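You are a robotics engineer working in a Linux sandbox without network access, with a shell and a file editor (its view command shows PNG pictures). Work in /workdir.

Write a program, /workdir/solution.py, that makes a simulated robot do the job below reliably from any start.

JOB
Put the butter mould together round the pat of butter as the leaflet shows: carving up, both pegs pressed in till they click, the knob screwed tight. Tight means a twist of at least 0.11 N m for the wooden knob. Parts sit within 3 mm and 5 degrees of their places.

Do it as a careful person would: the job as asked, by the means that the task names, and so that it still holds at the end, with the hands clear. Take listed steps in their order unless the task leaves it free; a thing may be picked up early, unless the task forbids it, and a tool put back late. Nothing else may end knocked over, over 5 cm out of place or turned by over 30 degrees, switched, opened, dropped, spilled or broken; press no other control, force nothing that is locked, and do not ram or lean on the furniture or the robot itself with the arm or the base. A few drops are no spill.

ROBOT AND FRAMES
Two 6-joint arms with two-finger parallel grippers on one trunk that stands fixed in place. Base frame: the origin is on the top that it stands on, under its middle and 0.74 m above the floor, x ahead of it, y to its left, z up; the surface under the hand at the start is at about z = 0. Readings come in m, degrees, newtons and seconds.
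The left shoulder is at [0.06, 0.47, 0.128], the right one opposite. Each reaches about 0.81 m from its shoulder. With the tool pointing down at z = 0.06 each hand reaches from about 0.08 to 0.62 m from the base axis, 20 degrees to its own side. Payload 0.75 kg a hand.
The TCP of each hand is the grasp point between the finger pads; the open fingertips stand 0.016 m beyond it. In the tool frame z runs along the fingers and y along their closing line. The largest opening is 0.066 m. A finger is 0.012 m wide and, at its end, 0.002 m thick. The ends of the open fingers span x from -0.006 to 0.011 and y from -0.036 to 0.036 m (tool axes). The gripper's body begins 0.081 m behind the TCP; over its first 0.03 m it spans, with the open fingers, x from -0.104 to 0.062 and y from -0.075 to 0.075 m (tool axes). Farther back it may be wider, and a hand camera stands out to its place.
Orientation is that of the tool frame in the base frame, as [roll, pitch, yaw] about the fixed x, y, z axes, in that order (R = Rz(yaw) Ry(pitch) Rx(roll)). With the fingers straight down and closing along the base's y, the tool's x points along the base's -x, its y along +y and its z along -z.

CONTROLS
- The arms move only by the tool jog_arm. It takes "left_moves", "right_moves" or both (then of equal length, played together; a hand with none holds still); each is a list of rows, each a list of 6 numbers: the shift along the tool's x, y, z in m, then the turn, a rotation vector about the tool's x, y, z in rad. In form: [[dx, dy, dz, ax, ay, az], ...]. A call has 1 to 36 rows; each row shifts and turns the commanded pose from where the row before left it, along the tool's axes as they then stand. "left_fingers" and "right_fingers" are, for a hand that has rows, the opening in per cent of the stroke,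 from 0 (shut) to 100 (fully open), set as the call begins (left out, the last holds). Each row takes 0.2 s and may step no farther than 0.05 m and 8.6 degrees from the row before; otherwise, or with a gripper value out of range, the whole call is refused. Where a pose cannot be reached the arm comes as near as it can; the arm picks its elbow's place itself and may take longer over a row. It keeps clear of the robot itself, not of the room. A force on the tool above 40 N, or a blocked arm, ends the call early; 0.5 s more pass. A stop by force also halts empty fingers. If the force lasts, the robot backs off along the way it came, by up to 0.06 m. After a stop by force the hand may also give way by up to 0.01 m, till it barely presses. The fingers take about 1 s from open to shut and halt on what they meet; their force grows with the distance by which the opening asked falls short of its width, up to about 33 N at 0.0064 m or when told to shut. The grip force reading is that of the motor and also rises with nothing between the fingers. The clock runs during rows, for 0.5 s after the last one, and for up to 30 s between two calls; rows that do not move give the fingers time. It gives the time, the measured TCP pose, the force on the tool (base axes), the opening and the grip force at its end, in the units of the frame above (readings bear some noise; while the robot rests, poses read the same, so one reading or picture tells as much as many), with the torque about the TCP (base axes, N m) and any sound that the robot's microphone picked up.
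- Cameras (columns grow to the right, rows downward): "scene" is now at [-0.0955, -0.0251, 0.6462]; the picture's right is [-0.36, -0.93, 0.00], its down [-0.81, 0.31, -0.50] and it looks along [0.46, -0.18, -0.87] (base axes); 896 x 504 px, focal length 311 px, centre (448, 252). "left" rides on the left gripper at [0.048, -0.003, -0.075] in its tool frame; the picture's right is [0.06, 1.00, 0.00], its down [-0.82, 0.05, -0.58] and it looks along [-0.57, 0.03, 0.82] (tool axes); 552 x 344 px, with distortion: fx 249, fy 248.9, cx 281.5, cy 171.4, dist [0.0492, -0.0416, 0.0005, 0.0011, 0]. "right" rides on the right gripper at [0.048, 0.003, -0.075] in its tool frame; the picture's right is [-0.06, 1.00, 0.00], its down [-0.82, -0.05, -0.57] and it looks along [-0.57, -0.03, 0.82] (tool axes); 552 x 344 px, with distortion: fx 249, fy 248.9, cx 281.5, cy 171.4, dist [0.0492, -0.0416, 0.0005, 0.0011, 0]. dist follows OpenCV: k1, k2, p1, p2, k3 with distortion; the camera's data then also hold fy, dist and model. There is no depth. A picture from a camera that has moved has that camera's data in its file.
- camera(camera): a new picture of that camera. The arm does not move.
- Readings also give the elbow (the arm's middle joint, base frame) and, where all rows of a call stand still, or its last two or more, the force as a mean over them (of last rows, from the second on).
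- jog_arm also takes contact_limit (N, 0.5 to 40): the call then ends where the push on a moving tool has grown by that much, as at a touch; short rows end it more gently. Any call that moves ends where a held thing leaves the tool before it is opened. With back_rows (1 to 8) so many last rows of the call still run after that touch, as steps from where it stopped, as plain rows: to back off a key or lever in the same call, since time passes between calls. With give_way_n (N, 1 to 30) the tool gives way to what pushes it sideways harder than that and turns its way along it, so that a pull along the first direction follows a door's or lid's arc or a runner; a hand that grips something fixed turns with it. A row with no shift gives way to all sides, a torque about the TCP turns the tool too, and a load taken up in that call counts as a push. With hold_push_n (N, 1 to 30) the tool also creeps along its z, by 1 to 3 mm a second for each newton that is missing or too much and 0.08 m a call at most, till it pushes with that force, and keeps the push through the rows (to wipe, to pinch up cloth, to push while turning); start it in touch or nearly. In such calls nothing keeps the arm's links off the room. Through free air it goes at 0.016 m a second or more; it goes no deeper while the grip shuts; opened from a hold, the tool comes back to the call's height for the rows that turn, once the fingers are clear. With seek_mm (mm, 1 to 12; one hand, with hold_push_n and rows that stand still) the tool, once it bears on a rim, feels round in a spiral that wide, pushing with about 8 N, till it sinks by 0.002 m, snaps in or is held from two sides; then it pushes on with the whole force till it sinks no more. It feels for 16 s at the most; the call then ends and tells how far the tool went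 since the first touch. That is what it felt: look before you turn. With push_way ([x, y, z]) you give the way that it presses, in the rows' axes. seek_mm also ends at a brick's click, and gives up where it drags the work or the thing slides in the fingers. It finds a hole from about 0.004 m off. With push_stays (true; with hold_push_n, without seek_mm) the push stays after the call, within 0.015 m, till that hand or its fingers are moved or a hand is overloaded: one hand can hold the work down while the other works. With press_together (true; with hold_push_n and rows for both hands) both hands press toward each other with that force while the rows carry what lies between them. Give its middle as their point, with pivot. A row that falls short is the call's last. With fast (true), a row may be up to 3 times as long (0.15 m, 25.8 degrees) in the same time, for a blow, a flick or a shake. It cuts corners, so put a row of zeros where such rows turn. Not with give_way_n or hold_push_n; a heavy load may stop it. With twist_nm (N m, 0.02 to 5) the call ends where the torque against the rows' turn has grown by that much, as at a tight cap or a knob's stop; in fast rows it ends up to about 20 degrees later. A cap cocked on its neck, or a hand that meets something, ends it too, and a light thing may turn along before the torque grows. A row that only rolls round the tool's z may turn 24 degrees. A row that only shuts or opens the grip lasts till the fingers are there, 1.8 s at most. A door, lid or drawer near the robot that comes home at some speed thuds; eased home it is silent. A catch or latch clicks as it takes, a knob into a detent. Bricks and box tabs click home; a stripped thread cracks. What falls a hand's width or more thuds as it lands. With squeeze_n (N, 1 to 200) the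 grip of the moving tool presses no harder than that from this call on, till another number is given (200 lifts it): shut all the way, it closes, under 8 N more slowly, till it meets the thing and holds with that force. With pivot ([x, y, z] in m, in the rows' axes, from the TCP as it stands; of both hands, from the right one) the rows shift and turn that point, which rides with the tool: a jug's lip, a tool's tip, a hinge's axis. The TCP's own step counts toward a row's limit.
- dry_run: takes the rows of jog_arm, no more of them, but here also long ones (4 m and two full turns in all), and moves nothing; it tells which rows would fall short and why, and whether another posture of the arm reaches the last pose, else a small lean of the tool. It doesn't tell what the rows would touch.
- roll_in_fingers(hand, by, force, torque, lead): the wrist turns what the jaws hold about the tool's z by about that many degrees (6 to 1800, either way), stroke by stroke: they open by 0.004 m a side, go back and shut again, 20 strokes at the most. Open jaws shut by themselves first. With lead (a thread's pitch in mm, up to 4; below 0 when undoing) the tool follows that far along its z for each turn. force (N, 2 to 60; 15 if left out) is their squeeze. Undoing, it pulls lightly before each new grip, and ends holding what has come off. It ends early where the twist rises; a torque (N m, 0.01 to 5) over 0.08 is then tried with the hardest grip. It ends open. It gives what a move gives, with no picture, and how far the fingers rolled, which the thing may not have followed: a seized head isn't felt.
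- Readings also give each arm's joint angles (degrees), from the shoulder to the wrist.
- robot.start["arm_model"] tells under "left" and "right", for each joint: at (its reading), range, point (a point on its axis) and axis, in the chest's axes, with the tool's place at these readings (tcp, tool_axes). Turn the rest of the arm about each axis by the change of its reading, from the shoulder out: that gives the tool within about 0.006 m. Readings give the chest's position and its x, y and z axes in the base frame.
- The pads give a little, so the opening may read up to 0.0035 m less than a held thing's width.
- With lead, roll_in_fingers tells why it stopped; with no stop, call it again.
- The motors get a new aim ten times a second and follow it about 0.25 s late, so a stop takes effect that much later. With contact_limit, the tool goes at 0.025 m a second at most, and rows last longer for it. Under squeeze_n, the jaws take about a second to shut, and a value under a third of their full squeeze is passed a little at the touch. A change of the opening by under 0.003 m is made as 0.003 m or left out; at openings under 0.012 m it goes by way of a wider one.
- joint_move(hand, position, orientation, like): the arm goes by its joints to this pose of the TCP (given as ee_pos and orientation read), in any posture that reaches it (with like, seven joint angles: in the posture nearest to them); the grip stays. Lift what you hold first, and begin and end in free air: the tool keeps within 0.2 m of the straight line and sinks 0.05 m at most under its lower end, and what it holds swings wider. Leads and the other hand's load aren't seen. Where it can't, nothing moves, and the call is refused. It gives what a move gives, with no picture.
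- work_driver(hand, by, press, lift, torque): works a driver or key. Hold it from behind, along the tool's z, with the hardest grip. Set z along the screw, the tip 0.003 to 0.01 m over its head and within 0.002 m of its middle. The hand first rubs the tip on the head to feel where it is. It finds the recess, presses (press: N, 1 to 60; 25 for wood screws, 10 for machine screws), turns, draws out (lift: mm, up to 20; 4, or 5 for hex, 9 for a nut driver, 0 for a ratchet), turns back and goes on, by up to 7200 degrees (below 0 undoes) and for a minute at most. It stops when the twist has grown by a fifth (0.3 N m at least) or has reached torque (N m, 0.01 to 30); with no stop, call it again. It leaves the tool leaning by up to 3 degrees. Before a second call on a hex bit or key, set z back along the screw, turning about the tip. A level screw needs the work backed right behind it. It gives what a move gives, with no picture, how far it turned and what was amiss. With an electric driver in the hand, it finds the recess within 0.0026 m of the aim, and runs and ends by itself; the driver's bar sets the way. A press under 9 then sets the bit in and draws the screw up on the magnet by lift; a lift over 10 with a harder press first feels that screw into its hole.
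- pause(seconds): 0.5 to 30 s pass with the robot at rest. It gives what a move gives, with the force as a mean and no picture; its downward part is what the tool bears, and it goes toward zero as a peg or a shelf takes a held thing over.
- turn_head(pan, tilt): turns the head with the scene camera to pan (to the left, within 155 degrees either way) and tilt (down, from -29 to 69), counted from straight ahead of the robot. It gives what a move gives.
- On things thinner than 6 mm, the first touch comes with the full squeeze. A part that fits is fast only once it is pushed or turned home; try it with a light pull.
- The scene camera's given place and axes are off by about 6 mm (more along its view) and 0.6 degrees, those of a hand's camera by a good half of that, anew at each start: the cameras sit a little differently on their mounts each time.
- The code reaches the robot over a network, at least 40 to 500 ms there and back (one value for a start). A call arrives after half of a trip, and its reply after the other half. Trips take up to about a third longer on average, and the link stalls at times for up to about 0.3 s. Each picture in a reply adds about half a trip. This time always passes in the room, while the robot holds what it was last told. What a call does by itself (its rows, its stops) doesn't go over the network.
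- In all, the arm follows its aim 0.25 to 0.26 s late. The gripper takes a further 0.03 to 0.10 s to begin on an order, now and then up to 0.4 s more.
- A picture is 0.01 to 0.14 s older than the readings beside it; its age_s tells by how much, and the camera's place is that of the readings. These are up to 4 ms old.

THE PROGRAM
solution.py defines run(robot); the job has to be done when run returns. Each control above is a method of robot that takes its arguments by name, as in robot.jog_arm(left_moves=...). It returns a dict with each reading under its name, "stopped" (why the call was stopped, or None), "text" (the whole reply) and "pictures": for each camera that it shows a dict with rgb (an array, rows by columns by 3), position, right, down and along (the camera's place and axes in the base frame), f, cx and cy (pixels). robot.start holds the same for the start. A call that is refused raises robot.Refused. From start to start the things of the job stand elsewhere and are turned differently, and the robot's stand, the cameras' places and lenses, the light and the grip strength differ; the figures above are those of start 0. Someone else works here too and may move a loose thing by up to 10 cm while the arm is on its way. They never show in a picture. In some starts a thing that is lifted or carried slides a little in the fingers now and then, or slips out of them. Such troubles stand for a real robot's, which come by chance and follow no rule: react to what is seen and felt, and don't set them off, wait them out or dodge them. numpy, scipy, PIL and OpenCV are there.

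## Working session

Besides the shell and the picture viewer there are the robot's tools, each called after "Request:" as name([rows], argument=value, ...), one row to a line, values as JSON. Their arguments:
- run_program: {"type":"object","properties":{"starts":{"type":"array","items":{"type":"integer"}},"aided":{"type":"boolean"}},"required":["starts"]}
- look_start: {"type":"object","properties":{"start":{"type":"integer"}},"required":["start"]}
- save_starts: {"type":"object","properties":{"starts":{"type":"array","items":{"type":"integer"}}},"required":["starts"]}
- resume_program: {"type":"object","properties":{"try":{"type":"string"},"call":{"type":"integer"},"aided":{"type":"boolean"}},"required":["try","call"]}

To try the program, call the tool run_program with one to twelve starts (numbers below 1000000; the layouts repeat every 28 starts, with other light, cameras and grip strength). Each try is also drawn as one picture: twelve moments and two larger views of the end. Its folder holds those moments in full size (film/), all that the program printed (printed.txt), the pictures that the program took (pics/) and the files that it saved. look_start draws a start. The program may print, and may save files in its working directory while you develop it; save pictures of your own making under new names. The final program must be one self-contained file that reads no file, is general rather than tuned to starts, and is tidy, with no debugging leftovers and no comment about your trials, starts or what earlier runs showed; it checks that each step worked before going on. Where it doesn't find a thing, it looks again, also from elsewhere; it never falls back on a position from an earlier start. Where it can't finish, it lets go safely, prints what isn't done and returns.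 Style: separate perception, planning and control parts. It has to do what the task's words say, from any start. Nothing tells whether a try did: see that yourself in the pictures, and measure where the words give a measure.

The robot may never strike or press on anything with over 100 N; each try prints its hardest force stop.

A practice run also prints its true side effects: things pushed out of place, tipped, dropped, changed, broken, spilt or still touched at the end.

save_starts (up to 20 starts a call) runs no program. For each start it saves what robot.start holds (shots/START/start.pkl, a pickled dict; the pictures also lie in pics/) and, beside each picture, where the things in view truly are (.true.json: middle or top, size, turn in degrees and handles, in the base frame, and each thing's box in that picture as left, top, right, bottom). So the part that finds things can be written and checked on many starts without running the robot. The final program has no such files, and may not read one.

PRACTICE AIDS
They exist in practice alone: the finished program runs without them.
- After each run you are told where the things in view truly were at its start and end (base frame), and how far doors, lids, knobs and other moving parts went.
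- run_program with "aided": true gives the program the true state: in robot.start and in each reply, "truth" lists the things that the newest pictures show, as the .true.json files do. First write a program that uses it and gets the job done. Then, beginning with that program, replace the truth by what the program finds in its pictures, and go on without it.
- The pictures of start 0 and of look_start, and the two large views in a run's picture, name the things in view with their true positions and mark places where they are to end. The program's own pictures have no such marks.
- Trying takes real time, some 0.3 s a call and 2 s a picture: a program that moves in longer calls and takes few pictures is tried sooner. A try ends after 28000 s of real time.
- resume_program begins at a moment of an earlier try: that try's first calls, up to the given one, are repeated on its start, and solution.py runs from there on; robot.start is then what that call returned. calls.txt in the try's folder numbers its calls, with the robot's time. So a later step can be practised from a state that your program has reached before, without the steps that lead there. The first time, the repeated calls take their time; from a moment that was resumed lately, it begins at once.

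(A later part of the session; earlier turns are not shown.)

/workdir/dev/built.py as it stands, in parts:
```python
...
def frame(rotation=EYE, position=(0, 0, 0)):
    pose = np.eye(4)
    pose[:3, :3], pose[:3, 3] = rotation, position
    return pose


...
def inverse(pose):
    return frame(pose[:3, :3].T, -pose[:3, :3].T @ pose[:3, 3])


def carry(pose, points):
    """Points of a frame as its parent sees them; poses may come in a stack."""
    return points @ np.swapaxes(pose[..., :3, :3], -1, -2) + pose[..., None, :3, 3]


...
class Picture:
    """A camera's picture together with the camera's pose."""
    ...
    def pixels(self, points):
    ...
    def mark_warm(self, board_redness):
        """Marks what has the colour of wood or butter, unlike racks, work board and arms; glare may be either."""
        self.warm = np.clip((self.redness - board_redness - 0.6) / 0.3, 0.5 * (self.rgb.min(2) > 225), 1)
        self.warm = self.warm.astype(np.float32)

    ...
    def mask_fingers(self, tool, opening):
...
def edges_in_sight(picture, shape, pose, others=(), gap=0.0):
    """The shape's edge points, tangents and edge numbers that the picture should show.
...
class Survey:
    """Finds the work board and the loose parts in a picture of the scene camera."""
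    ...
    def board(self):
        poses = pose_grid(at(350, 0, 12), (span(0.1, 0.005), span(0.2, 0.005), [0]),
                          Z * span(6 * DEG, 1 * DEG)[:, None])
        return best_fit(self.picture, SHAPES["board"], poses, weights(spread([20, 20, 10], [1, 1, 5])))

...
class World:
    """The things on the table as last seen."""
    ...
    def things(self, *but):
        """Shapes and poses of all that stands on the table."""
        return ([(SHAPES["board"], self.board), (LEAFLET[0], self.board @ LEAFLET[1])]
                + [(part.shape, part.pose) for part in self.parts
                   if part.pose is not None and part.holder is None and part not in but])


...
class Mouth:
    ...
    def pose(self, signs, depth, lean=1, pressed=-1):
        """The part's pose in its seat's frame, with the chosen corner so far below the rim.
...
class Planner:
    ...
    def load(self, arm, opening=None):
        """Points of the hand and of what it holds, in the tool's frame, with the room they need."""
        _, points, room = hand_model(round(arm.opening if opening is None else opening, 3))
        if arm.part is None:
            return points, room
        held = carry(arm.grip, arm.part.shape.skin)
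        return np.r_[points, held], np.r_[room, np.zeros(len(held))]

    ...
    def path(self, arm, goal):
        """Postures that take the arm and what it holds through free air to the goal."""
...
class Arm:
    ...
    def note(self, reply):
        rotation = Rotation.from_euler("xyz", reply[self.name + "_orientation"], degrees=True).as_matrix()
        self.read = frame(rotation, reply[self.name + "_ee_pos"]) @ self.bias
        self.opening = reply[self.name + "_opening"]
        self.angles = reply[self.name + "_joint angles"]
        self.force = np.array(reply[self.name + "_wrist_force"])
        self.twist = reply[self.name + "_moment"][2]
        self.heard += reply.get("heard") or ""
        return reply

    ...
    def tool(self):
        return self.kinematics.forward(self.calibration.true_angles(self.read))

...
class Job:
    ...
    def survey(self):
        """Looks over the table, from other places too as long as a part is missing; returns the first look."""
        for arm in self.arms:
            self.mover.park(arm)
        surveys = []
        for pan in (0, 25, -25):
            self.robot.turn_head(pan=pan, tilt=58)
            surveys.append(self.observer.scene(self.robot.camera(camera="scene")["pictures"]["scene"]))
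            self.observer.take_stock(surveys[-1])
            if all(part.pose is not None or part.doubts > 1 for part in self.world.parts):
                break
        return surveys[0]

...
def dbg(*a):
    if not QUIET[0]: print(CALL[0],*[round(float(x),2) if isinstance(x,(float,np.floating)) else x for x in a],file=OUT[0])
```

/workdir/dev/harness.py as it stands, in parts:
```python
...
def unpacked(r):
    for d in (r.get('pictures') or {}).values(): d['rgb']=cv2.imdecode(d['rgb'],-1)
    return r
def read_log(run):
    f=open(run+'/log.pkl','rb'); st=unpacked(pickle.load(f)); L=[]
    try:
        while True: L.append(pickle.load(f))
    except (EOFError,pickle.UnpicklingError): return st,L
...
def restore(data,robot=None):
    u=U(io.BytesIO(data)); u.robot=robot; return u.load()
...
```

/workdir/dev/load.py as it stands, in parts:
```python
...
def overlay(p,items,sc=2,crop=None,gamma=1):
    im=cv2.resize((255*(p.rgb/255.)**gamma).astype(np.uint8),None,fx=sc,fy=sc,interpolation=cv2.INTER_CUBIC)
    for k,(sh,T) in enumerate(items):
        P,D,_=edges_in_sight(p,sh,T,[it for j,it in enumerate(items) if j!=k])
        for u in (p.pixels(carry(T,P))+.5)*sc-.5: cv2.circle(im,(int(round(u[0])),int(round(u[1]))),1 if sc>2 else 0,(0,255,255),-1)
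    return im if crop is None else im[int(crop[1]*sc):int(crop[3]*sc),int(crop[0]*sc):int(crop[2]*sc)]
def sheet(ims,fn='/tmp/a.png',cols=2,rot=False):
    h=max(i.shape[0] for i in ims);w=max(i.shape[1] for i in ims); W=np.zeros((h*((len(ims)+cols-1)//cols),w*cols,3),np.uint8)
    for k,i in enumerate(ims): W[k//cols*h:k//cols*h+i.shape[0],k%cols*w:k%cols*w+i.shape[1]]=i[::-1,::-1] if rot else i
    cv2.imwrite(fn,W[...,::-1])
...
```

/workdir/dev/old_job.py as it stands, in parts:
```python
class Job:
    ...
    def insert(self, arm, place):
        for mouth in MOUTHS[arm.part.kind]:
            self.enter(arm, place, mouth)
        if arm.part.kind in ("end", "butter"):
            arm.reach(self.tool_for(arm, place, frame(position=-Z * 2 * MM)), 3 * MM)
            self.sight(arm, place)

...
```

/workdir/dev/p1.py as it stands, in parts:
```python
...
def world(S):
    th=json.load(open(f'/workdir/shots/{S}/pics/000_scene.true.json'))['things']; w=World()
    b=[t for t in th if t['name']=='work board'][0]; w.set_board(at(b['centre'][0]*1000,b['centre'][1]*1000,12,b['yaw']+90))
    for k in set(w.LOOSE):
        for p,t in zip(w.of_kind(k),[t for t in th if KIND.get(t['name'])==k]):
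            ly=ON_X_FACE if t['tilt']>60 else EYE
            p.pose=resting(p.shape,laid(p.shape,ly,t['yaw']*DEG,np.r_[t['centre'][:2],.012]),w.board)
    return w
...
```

```bash
cd /workdir; head -70 runs/052_start106/dbg.txt | cut -c1-160 | grep -v anchored; cat runs/052_start106/printed.txt; cat dev/p1.py; ls runs/052_start106/pics | tail
```

```text
8 find base 1.34 [315.46 -28.16  32.14  -0.13  -0.05  93.17]
8 find butter 1.45 [368.74 166.11  51.91  -0.36   0.24 111.34]
8 find plate 1.31 [485.13 150.53  24.03   0.19  -0.07  90.27]
8 find block 1.45 [206.14 172.67  12.03  -0.1   -1.05  91.66]
8 find yoke 1.02 [ 202.07 -449.31    7.91  115.47   22.44 -115.78]
8 find yoke 1.0 [ 206.19 -209.09   33.94   -0.59   -0.19  163.92]
8 find knob 0.84 [308.95 336.81  44.     0.21  -0.09   0.  ]
8 mount 0.98 [ 1.71 -1.94  4.47  0.19  0.11 -0.08]
11 calibrate left 0.86 [-3.12 -2.12 -2.82  1.28  0.12 -1.06]
14 calibrate left 0.81 [ 0.33 -0.38 -1.15 -0.02 -0.24  0.11]
17 calibrate left 0.92 [-0.24 -1.37  0.69 -0.14  0.23  0.1 ]
20 calibrate left 0.95 [-0.61 -0.85  0.72  0.03  0.33 -0.08]
23 calibrate left 0.74 [ 0.25 -0.52  0.17  0.02  0.02  0.05]
26 calibrate left 0.81 [-0.12  0.3   0.07 -0.07  0.08 -0.04]
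28 mount 0.95 [-3.98  3.16  2.84 -0.07 -0.01 -0.11]
31 calibrate right 0.91 [ -5.93 -14.56  -4.35  -0.98   2.47  -3.67]
34 calibrate right 0.94 [-1.09  0.9   0.8   0.52  0.19  0.24]
37 calibrate right 0.97 [-1.65 -0.08  0.5  -0.06  0.3   0.22]
40 calibrate right 0.92 [ 1.23 -0.38 -0.59  0.04 -0.03  0.09]
43 calibrate right 0.9 [0.61 1.52 0.99 0.23 0.14 0.03]
46 calibrate right 0.93 [ 0.64 -0.87 -0.41 -0.19 -0.04 -0.12]
50 confirm base 1.33 [-0.    0.    0.13 -0.15 -0.19 -0.04]
50 confirm butter 1.44 [ 0.03  0.05 -0.08 -0.18 -0.04 -0.09]
50 confirm plate 1.3 [ 0.02 -0.35  0.01  0.49  0.09  0.57]
50 confirm block 1.44 [-0.16 -0.06  0.03  0.55 -0.68  0.28]
50 confirm yoke 1.03 [-0.    0.03 -0.04  0.07  0.07 -0.07]
50 confirm yoke 1.0 [-0.11 -0.02 -0.03  0.07 -0.39  0.06]
50 confirm knob 0.82 [-0.06 -0.18  0.    0.03 -0.03 -0.  ]
50 [ck cal call 50 t=122 real 192 robot 47 cpu 32]
52 confirm base 1.33 [-0.01  0.03  0.11 -0.19 -0.18 -0.07]
52 confirm butter 1.45 [ 0.01  0.1  -0.1  -0.18 -0.05 -0.11]
52 confirm plate 1.3 [-0.02 -0.3   0.02  0.45  0.09  0.55]
52 confirm block 1.44 [-0.18 -0.05  0.03  0.55 -0.68  0.28]
52 confirm yoke 1.03 [ 0.02  0.   -0.04  0.11  0.1  -0.03]
52 confirm yoke 1.01 [-0.1  -0.03 -0.04  0.06 -0.36  0.06]
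52 confirm knob 0.82 [-0.19 -0.24  0.   -0.   -0.07 -0.02]
52 MISHAP the hands cannot bring the block to its place
56 confirm base 1.33 [-0.03  0.01  0.14 -0.13 -0.2  -0.04]
56 confirm butter 1.44 [ 0.03  0.08 -0.08 -0.19 -0.04 -0.08]
56 confirm plate 1.3 [ 0.03 -0.34  0.02  0.47  0.09  0.58]
56 confirm block 1.44 [-0.18 -0.05  0.03  0.55 -0.68  0.27]
56 confirm yoke 1.04 [-0.05 -0.04 -0.04  0.1   0.04  0.1 ]
56 confirm yoke 1.0 [-0.1  -0.02 -0.06  0.14 -0.4   0.13]
56 confirm knob 0.82 [-0.05 -0.13  0.    0.04 -0.02 -0.  ]
56 MISHAP the hands cannot bring the block to its place
60 confirm base 1.34 [-0.04  0.02  0.13 -0.15 -0.19 -0.04]
60 confirm butter 1.45 [ 0.03  0.07 -0.08 -0.21 -0.05 -0.05]
60 confirm plate 1.3 [ 0.01 -0.28  0.02  0.46  0.09  0.57]
60 confirm block 1.44 [-0.21 -0.05  0.03  0.55 -0.68  0.33]
60 confirm yoke 1.04 [ 0.    0.06 -0.03  0.07  0.08 -0.08]
60 confirm yoke 1.0 [-0.1  -0.01 -0.05  0.11 -0.41  0.12]
60 confirm knob 0.83 [-0.06 -0.12  0.    0.03  0.    0.01]
60 MISHAP the hands cannot bring the block to its place
64 confirm base 1.33 [-0.03  0.01  0.14 -0.17 -0.18 -0.06]
Mishap: the hands cannot bring the block to its place.
Mishap: the hands cannot bring the block to its place.
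Mishap: the hands cannot bring the block to its place.
Mishap: the hands cannot bring the block to its place.
Mishap: the hands cannot bring the block to its place.
EXC Trouble('too many mishaps') ['persist:2521']
[last call 68 real 568]
exec(open('/workdir/dev/load.py').read()); import json
class A:
    def __init__(s,n,sg): s.name=n; s.kinematics=Kinematics([.06,.47*sg,.128]); s.calibration=Calibration(n,s.kinematics); s.part=None; s.opening=.066; s.tool=frame(np.diag([-1.,1,-1]),[.3,.47*sg,.27])
def world(S):
    th=json.load(open(f'/workdir/shots/{S}/pics/000_scene.true.json'))['things']; w=World()
    b=[t for t in th if t['name']=='work board'][0]; w.set_board(at(b['centre'][0]*1000,b['centre'][1]*1000,12,b['yaw']+90))
    for k in set(w.LOOSE):
        for p,t in zip(w.of_kind(k),[t for t in th if KIND.get(t['name'])==k]):
            ly=ON_X_FACE if t['tilt']>60 else EYE
            p.pose=resting(p.shape,laid(p.shape,ly,t['yaw']*DEG,np.r_[t['centre'][:2],.012]),w.board)
    return w
if __name__=='__main__':
  for S in map(int,sys.argv[1:]):
    w=world(S); arms=[A('left',1),A('right',-1)]; pl=Planner(w,arms); out=f'{S}:'; t0=time.time()
    for k in SEATS:
        if any(p.pose is None for p in w.of_kind(k)): out+=f' {k}?'; continue
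        out+=f' {k[:2]}'
        while w.open_seats(k):
            parts=[p for p in w.of_kind(k) if p.seat is None]
            try:
                r=pl.route(parts,w.open_seats(k)); p,seat=r.part,r.seat
                out+=f" {r.cost:.0f}"+''.join(a.name[0].upper()+'%d'%np.degrees(np.arccos(min(1,abs(g.tool[2,2])))).round() for a,g in r.holds)
                if r.stop is not None: out+=f'@{r.stop[0,3]:.2f},{r.stop[1,3]:.2f}'; p.pose=r.stop; p.propped=False; continue
            except Trouble: out+=' !!!'; p,seat=parts[0],w.open_seats(k)[0]
            p.pose=w.base.pose@seat; p.seat=seat; p.propped=False
        out+='|'
    print(out,f'{time.time()-t0:.0f}s',flush=True)
068_scene.json
068_scene.png
073_scene.json
073_scene.png
078_scene.json
078_scene.png
083_scene.json
083_scene.png
088_scene.json
088_scene.png
```

View /workdir/runs/052_start106/film.png

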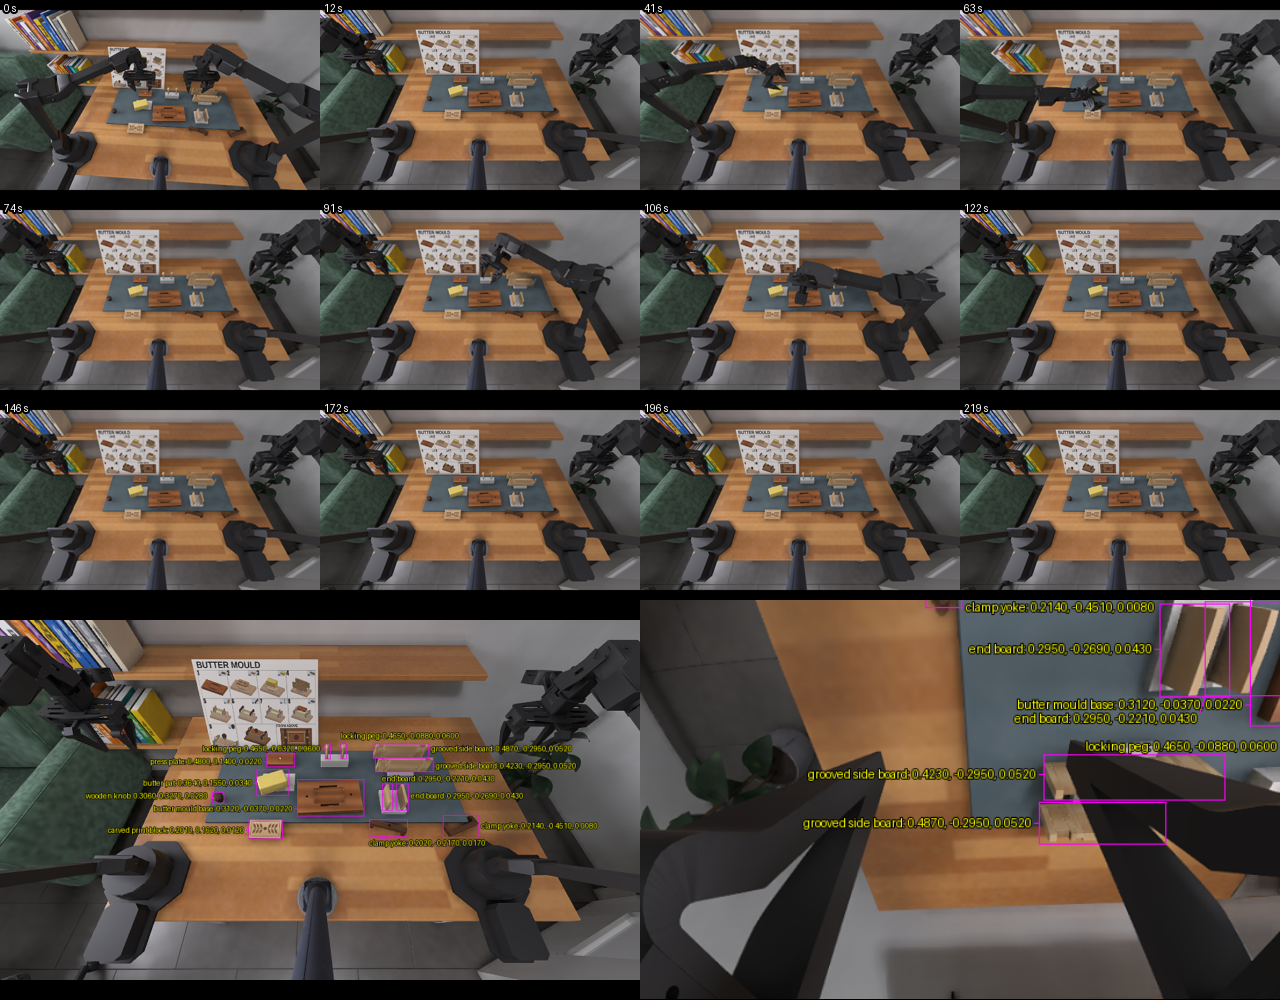

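```bash
cd /workdir; cat > dev/cases.py <<'EOF'
# usage: cases.py RUNGLOB : extracts the seek cases of runs into /workdir/cases/*.pkl
import sys,re,glob,os,pickle; sys.path.insert(0,'/workdir/dev')
import harness,built,numpy as np
os.makedirs('/workdir/cases',exist_ok=True)
for run in sorted(glob.glob('/workdir/runs/'+sys.argv[1]+'*')):
    st,L=harness.read_log(run); by={e[0]:e for e in L}
    lines=open(run+'/dbg.txt').read().splitlines(); drop=None; scenes=[]
    pan=None
    for n,name,k,r,snap in L:
        if name=='turn_head': pan=k['pan']
        if name=='camera' and k['camera']=='scene' and pan==0: scenes.append(n)
    for i,l in enumerate(lines):
        w=l.split()
        if len(w)<3: continue
        if w[1]=='DROPPED' or 'left the tool' in l and w[1]=='EVENT': drop=int(w[0])
        if w[1]=='hint':
            n0=int(w[0]); f=next((int(m.split()[0]) for m in lines[i+1:] if m.split()[1:2] in (['FOUND'],['MISHAP'])),None)
            if f is None: continue
            hands=[e for e in L if n0<e[0]<=f and e[1]=='camera' and e[2]['camera']!='scene']
            if not hands or drop is None: continue
            sc=max(s for s in scenes if s<=n0); old=max(s for s in scenes if s<drop)
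            pre=[e for e in L if e[1]=='camera' and old<e[0]<drop][0]
            held=[e for e in L if e[1]=='camera' and old<e[0]<=drop][-1]
            case=dict(run=os.path.basename(run),kind=w[2],call=n0,scene=by[sc],old=by[old],pre=pre,held=held,drop=by[drop],hands=hands,line=l)
            pickle.dump(case,open(f'/workdir/cases/{run.split("/")[-1].replace("_start","_")}_{n0:04d}_{w[2]}.pkl','wb'))
EOF
python dev/cases.py 052; ls cases | wc -l; ls cases | tr '\n' ' '; tail -12 runs/052_start111/dbg.txt | cut -c1-150; grep -E "MISHAP|DROPPED|hint|FOUND" runs/052_start111/dbg.txt | tail -22
```

```text
52
052_100_0115_butter.pkl 052_100_0260_side.pkl 052_100_0285_side.pkl 052_100_0524_end.pkl 052_100_0662_yoke.pkl 052_101_0072_block.pkl 052_101_0155_butter.pkl 052_101_0252_side.pkl 052_101_0338_side.pkl 052_101_0487_end.pkl 052_101_0655_yoke.pkl 052_101_0880_plate.pkl 052_102_0075_block.pkl 052_102_0171_butter.pkl 052_102_0251_side.pkl 052_102_0420_end.pkl 052_103_0072_block.pkl 052_103_0196_side.pkl 052_103_0339_end.pkl 052_103_0469_end.pkl 052_104_0076_block.pkl 052_104_0164_butter.pkl 052_104_0305_side.pkl 052_104_0331_side.pkl 052_104_0476_end.pkl 052_105_0078_block.pkl 052_105_0160_butter.pkl 052_105_0238_side.pkl 052_105_0367_end.pkl 052_105_0450_end.pkl 052_105_0604_yoke.pkl 052_107_0071_block.pkl 052_107_0172_butter.pkl 052_107_0253_side.pkl 052_107_0278_side.pkl 052_107_0590_yoke.pkl 052_108_0074_block.pkl 052_108_0317_side.pkl 052_108_0349_side.pkl 052_109_0119_butter.pkl 052_109_0200_side.pkl 052_109_0346_end.pkl 052_109_0424_end.pkl 052_109_0457_end.pkl 052_110_0076_block.pkl 052_110_0160_butter.pkl 052_110_0241_side.pkl 052_111_0118_butter.pkl 052_111_0347_end.pkl 052_111_0555_peg.pkl 052_111_0638_peg.pkl 052_111_0668_peg.pkl 694 MISHAP the peg is not where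 it was
Traceback (most recent call last):
  File "/workdir/dev/harness.py", line 57, in run
    try: exp.main(job)
         ~~~~~~~~^^^^^
  File "/workdir/dev/exp.py", line 32, in main
    job.persist(job.seat,job.STEPS[job.done]); job.done+=1; save(job,f's{job.done}')
    ~~~~~~~~~~~^^^^^^^^^^^^^^^^^^^^^^^^^^^^^^
  File "/workdir/dev/built.py", line 2521, in persist
    raise Trouble("too many mishaps")
built.Trouble: too many mishaps
694 [ck last call 694 t=1500 real 1575 robot 625 cpu 262]
112 DROPPED butter [370.11 103.17 139.86]
112 MISHAP dropped on purpose
118 hint butter [390. 140.  40.]
137 FOUND butter 0.77 [384.41 171.73  14.34] [ 0. -0. -1.]
341 DROPPED end [ 298.35 -152.12  196.79]
341 MISHAP dropped on purpose
347 hint end [ 305. -165.   40.]
366 FOUND end 0.47 [ 293.94 -171.97   23.  ] [-0.01  0.   -1.  ]
549 DROPPED peg [408.84 -48.73 232.17]
549 MISHAP dropped on purpose
555 hint peg [525. -45.  40.]
574 FOUND peg 0.31 [676.    30.52   7.15] [-1.    0.01  0.05]
574 MISHAP the peg is nowhere to be seen
632 MISHAP the peg is not where it was
638 hint peg [510. 520.  40.]
655 FOUND peg 0.0 [587.73 364.9    8.76] [ 0.87 -0.32 -0.37]
655 MISHAP the peg is nowhere to be seen
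662 MISHAP the peg is not where it was
668 hint peg [ 85. 600.  40.]
687 FOUND peg 0.35 [179.41 516.91   7.18] [1.   0.02 0.03]
687 MISHAP the peg is nowhere to be seen
694 MISHAP the peg is not where it was
```

```bash
cd /workdir; cat > dev/case.py <<'EOF'
exec(open('/workdir/dev/load.py').read()); import harness,copy
def rebuild(job):
    """the snapshot's objects as classes of the present source"""
    def conv(o,seen={}):
        return o
    w=World(); o=job.world; w.board=o.board
    for p,q in zip(w.parts,o.parts): p.pose,p.seat,p.propped,p.doubts=q.pose,q.seat,q.propped,q.doubts
    return w
def hand_picture(e):
    n,name,kw,r,snap=e; r=harness.unpacked(copy.deepcopy(r)); job=harness.restore(snap); cam=kw['camera']; p=Picture(r['pictures'][cam])
    a=job.arms[cam=='right']; a.read=p.pose@inverse(a.calibration.read_mount); p.pose=a.tool@a.calibration.mount; p.mask_fingers(a.tool,a.opening); p.mark_warm(a.calibration.board_redness)
    return p,job
def load_case(name):
    c=pickle.load(open(sorted(_g.glob(f'/workdir/cases/*{name}*'))[0],'rb'))
    c['pics']=[hand_picture(e)[0] for e in c['hands']]
    c['world']=rebuild(harness.restore(c['hands'][0][4]))
    hj=harness.restore(c['held'][4]); pj=harness.restore(c['pre'][4])
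    arm=[a for a in hj.arms if a.part]; 
    k=hj.world.parts.index(arm[0].part) if arm else [i for i,p in enumerate(c['world'].parts) if p.kind==c['kind'] and p.pose is None][0]
    c['index']=k; c['part']=c['world'].parts[k]; c['before']=pj.world.parts[k].pose
    if arm:
        a=arm[0]; r=c['drop'][3]; R=Rotation.from_euler('xyz',r[a.name+'_orientation'],degrees=True).as_matrix(); a.read=frame(R,r[a.name+'_ee_pos']); c['last']=a.tool@a.grip
    else: c['last']=c['before']
    for key in ('scene','old'): c[key+'data']=harness.unpacked(copy.deepcopy(c[key][3]))['pictures']['scene']
    return c
def scene_of(c,key):
    p=Picture(c[key+'data']); s=Survey(p); p.pose=c['world'].board@inverse(s.board().pose)@p.pose; return s
def draw(c,pose,fn='/tmp/a.png',sc=1.25,extra=[]):
    items=c['world'].things()+([(c['part'].shape,pose)] if pose is not None else [])
    ims=[]
    for p in c['pics']:
        im=overlay(p,[],sc,gamma=.7)
        for k,(sh,T) in enumerate(items):
            if not hasattr(sh,'outline'): continue
            cl=p.clear; p.clear=np.ones_like(cl); P,D,_=edges_in_sight(p,sh,T,[it for j,it in enumerate(items) if j!=k]); p.clear=cl
            for u in (p.pixels(carry(T,P))+.5)*sc-.5: cv2.circle(im,(int(round(u[0])),int(round(u[1]))),0,(255,0,255) if pose is not None and k==len(items)-1 else (0,255,255),-1)
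        ims.append(im)
    ims.append(cv2.resize(c['scenedata']['rgb'][100:400,170:650],ims[0].shape[1::-1]))
    sheet(ims+extra,fn,cols=3)
if __name__=='__main__' and len(sys.argv)>1:
    c=load_case(sys.argv[1]); draw(c,None,sc=1.15); print(c['line'],c['last'][:3,3],c['before'][:3,3])
EOF
python dev/case.py 100_0524
```

```text
524 hint end [ 325. -205.   40.] [ 0.3  -0.14  0.19] [ 0.29 -0.2   0.07]
```

View /tmp/a.png

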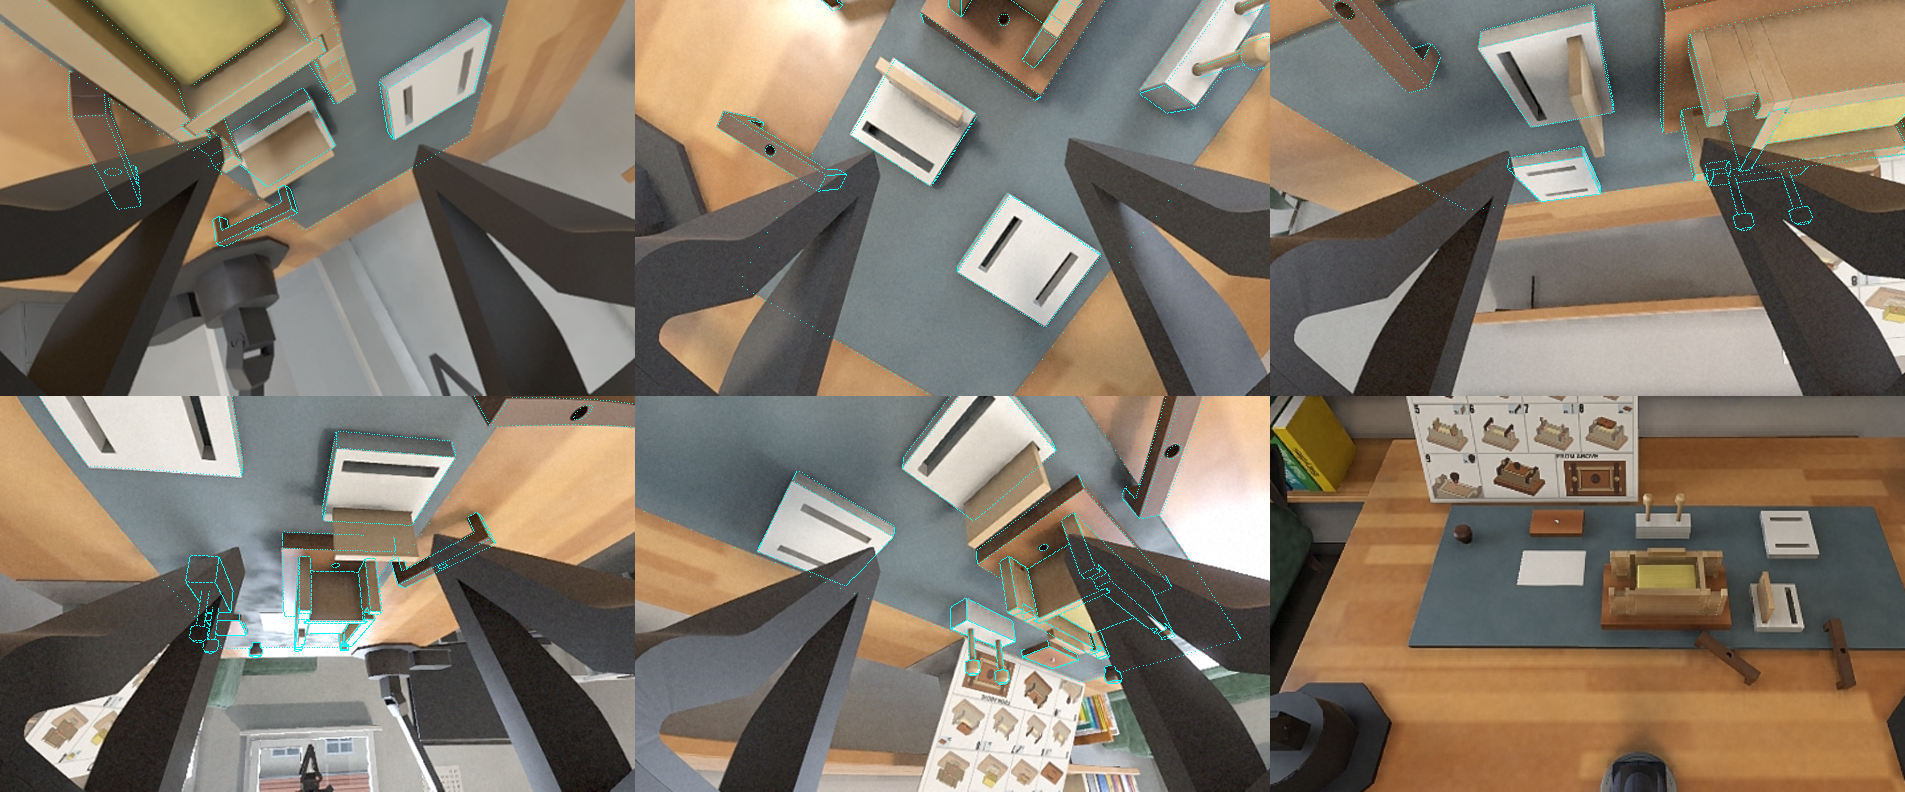

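```bash
cd /workdir; python dev/case.py 102_0420; cp /tmp/a.png /tmp/b.png; python dev/case.py 111_0555; cp /tmp/a.png /tmp/c.png;  python dev/case.py 105_0604
```

```text
420 hint end [ 250. -180.   40.] [ 0.25 -0.22  0.18] [ 0.25 -0.21  0.07]
555 hint peg [525. -45.  40.] [ 0.41 -0.05  0.23] [ 0.46 -0.04  0.11]
604 hint yoke [ 140. -375.   40.] [ 0.18 -0.28  0.09] [ 0.17 -0.39  0.03]
```

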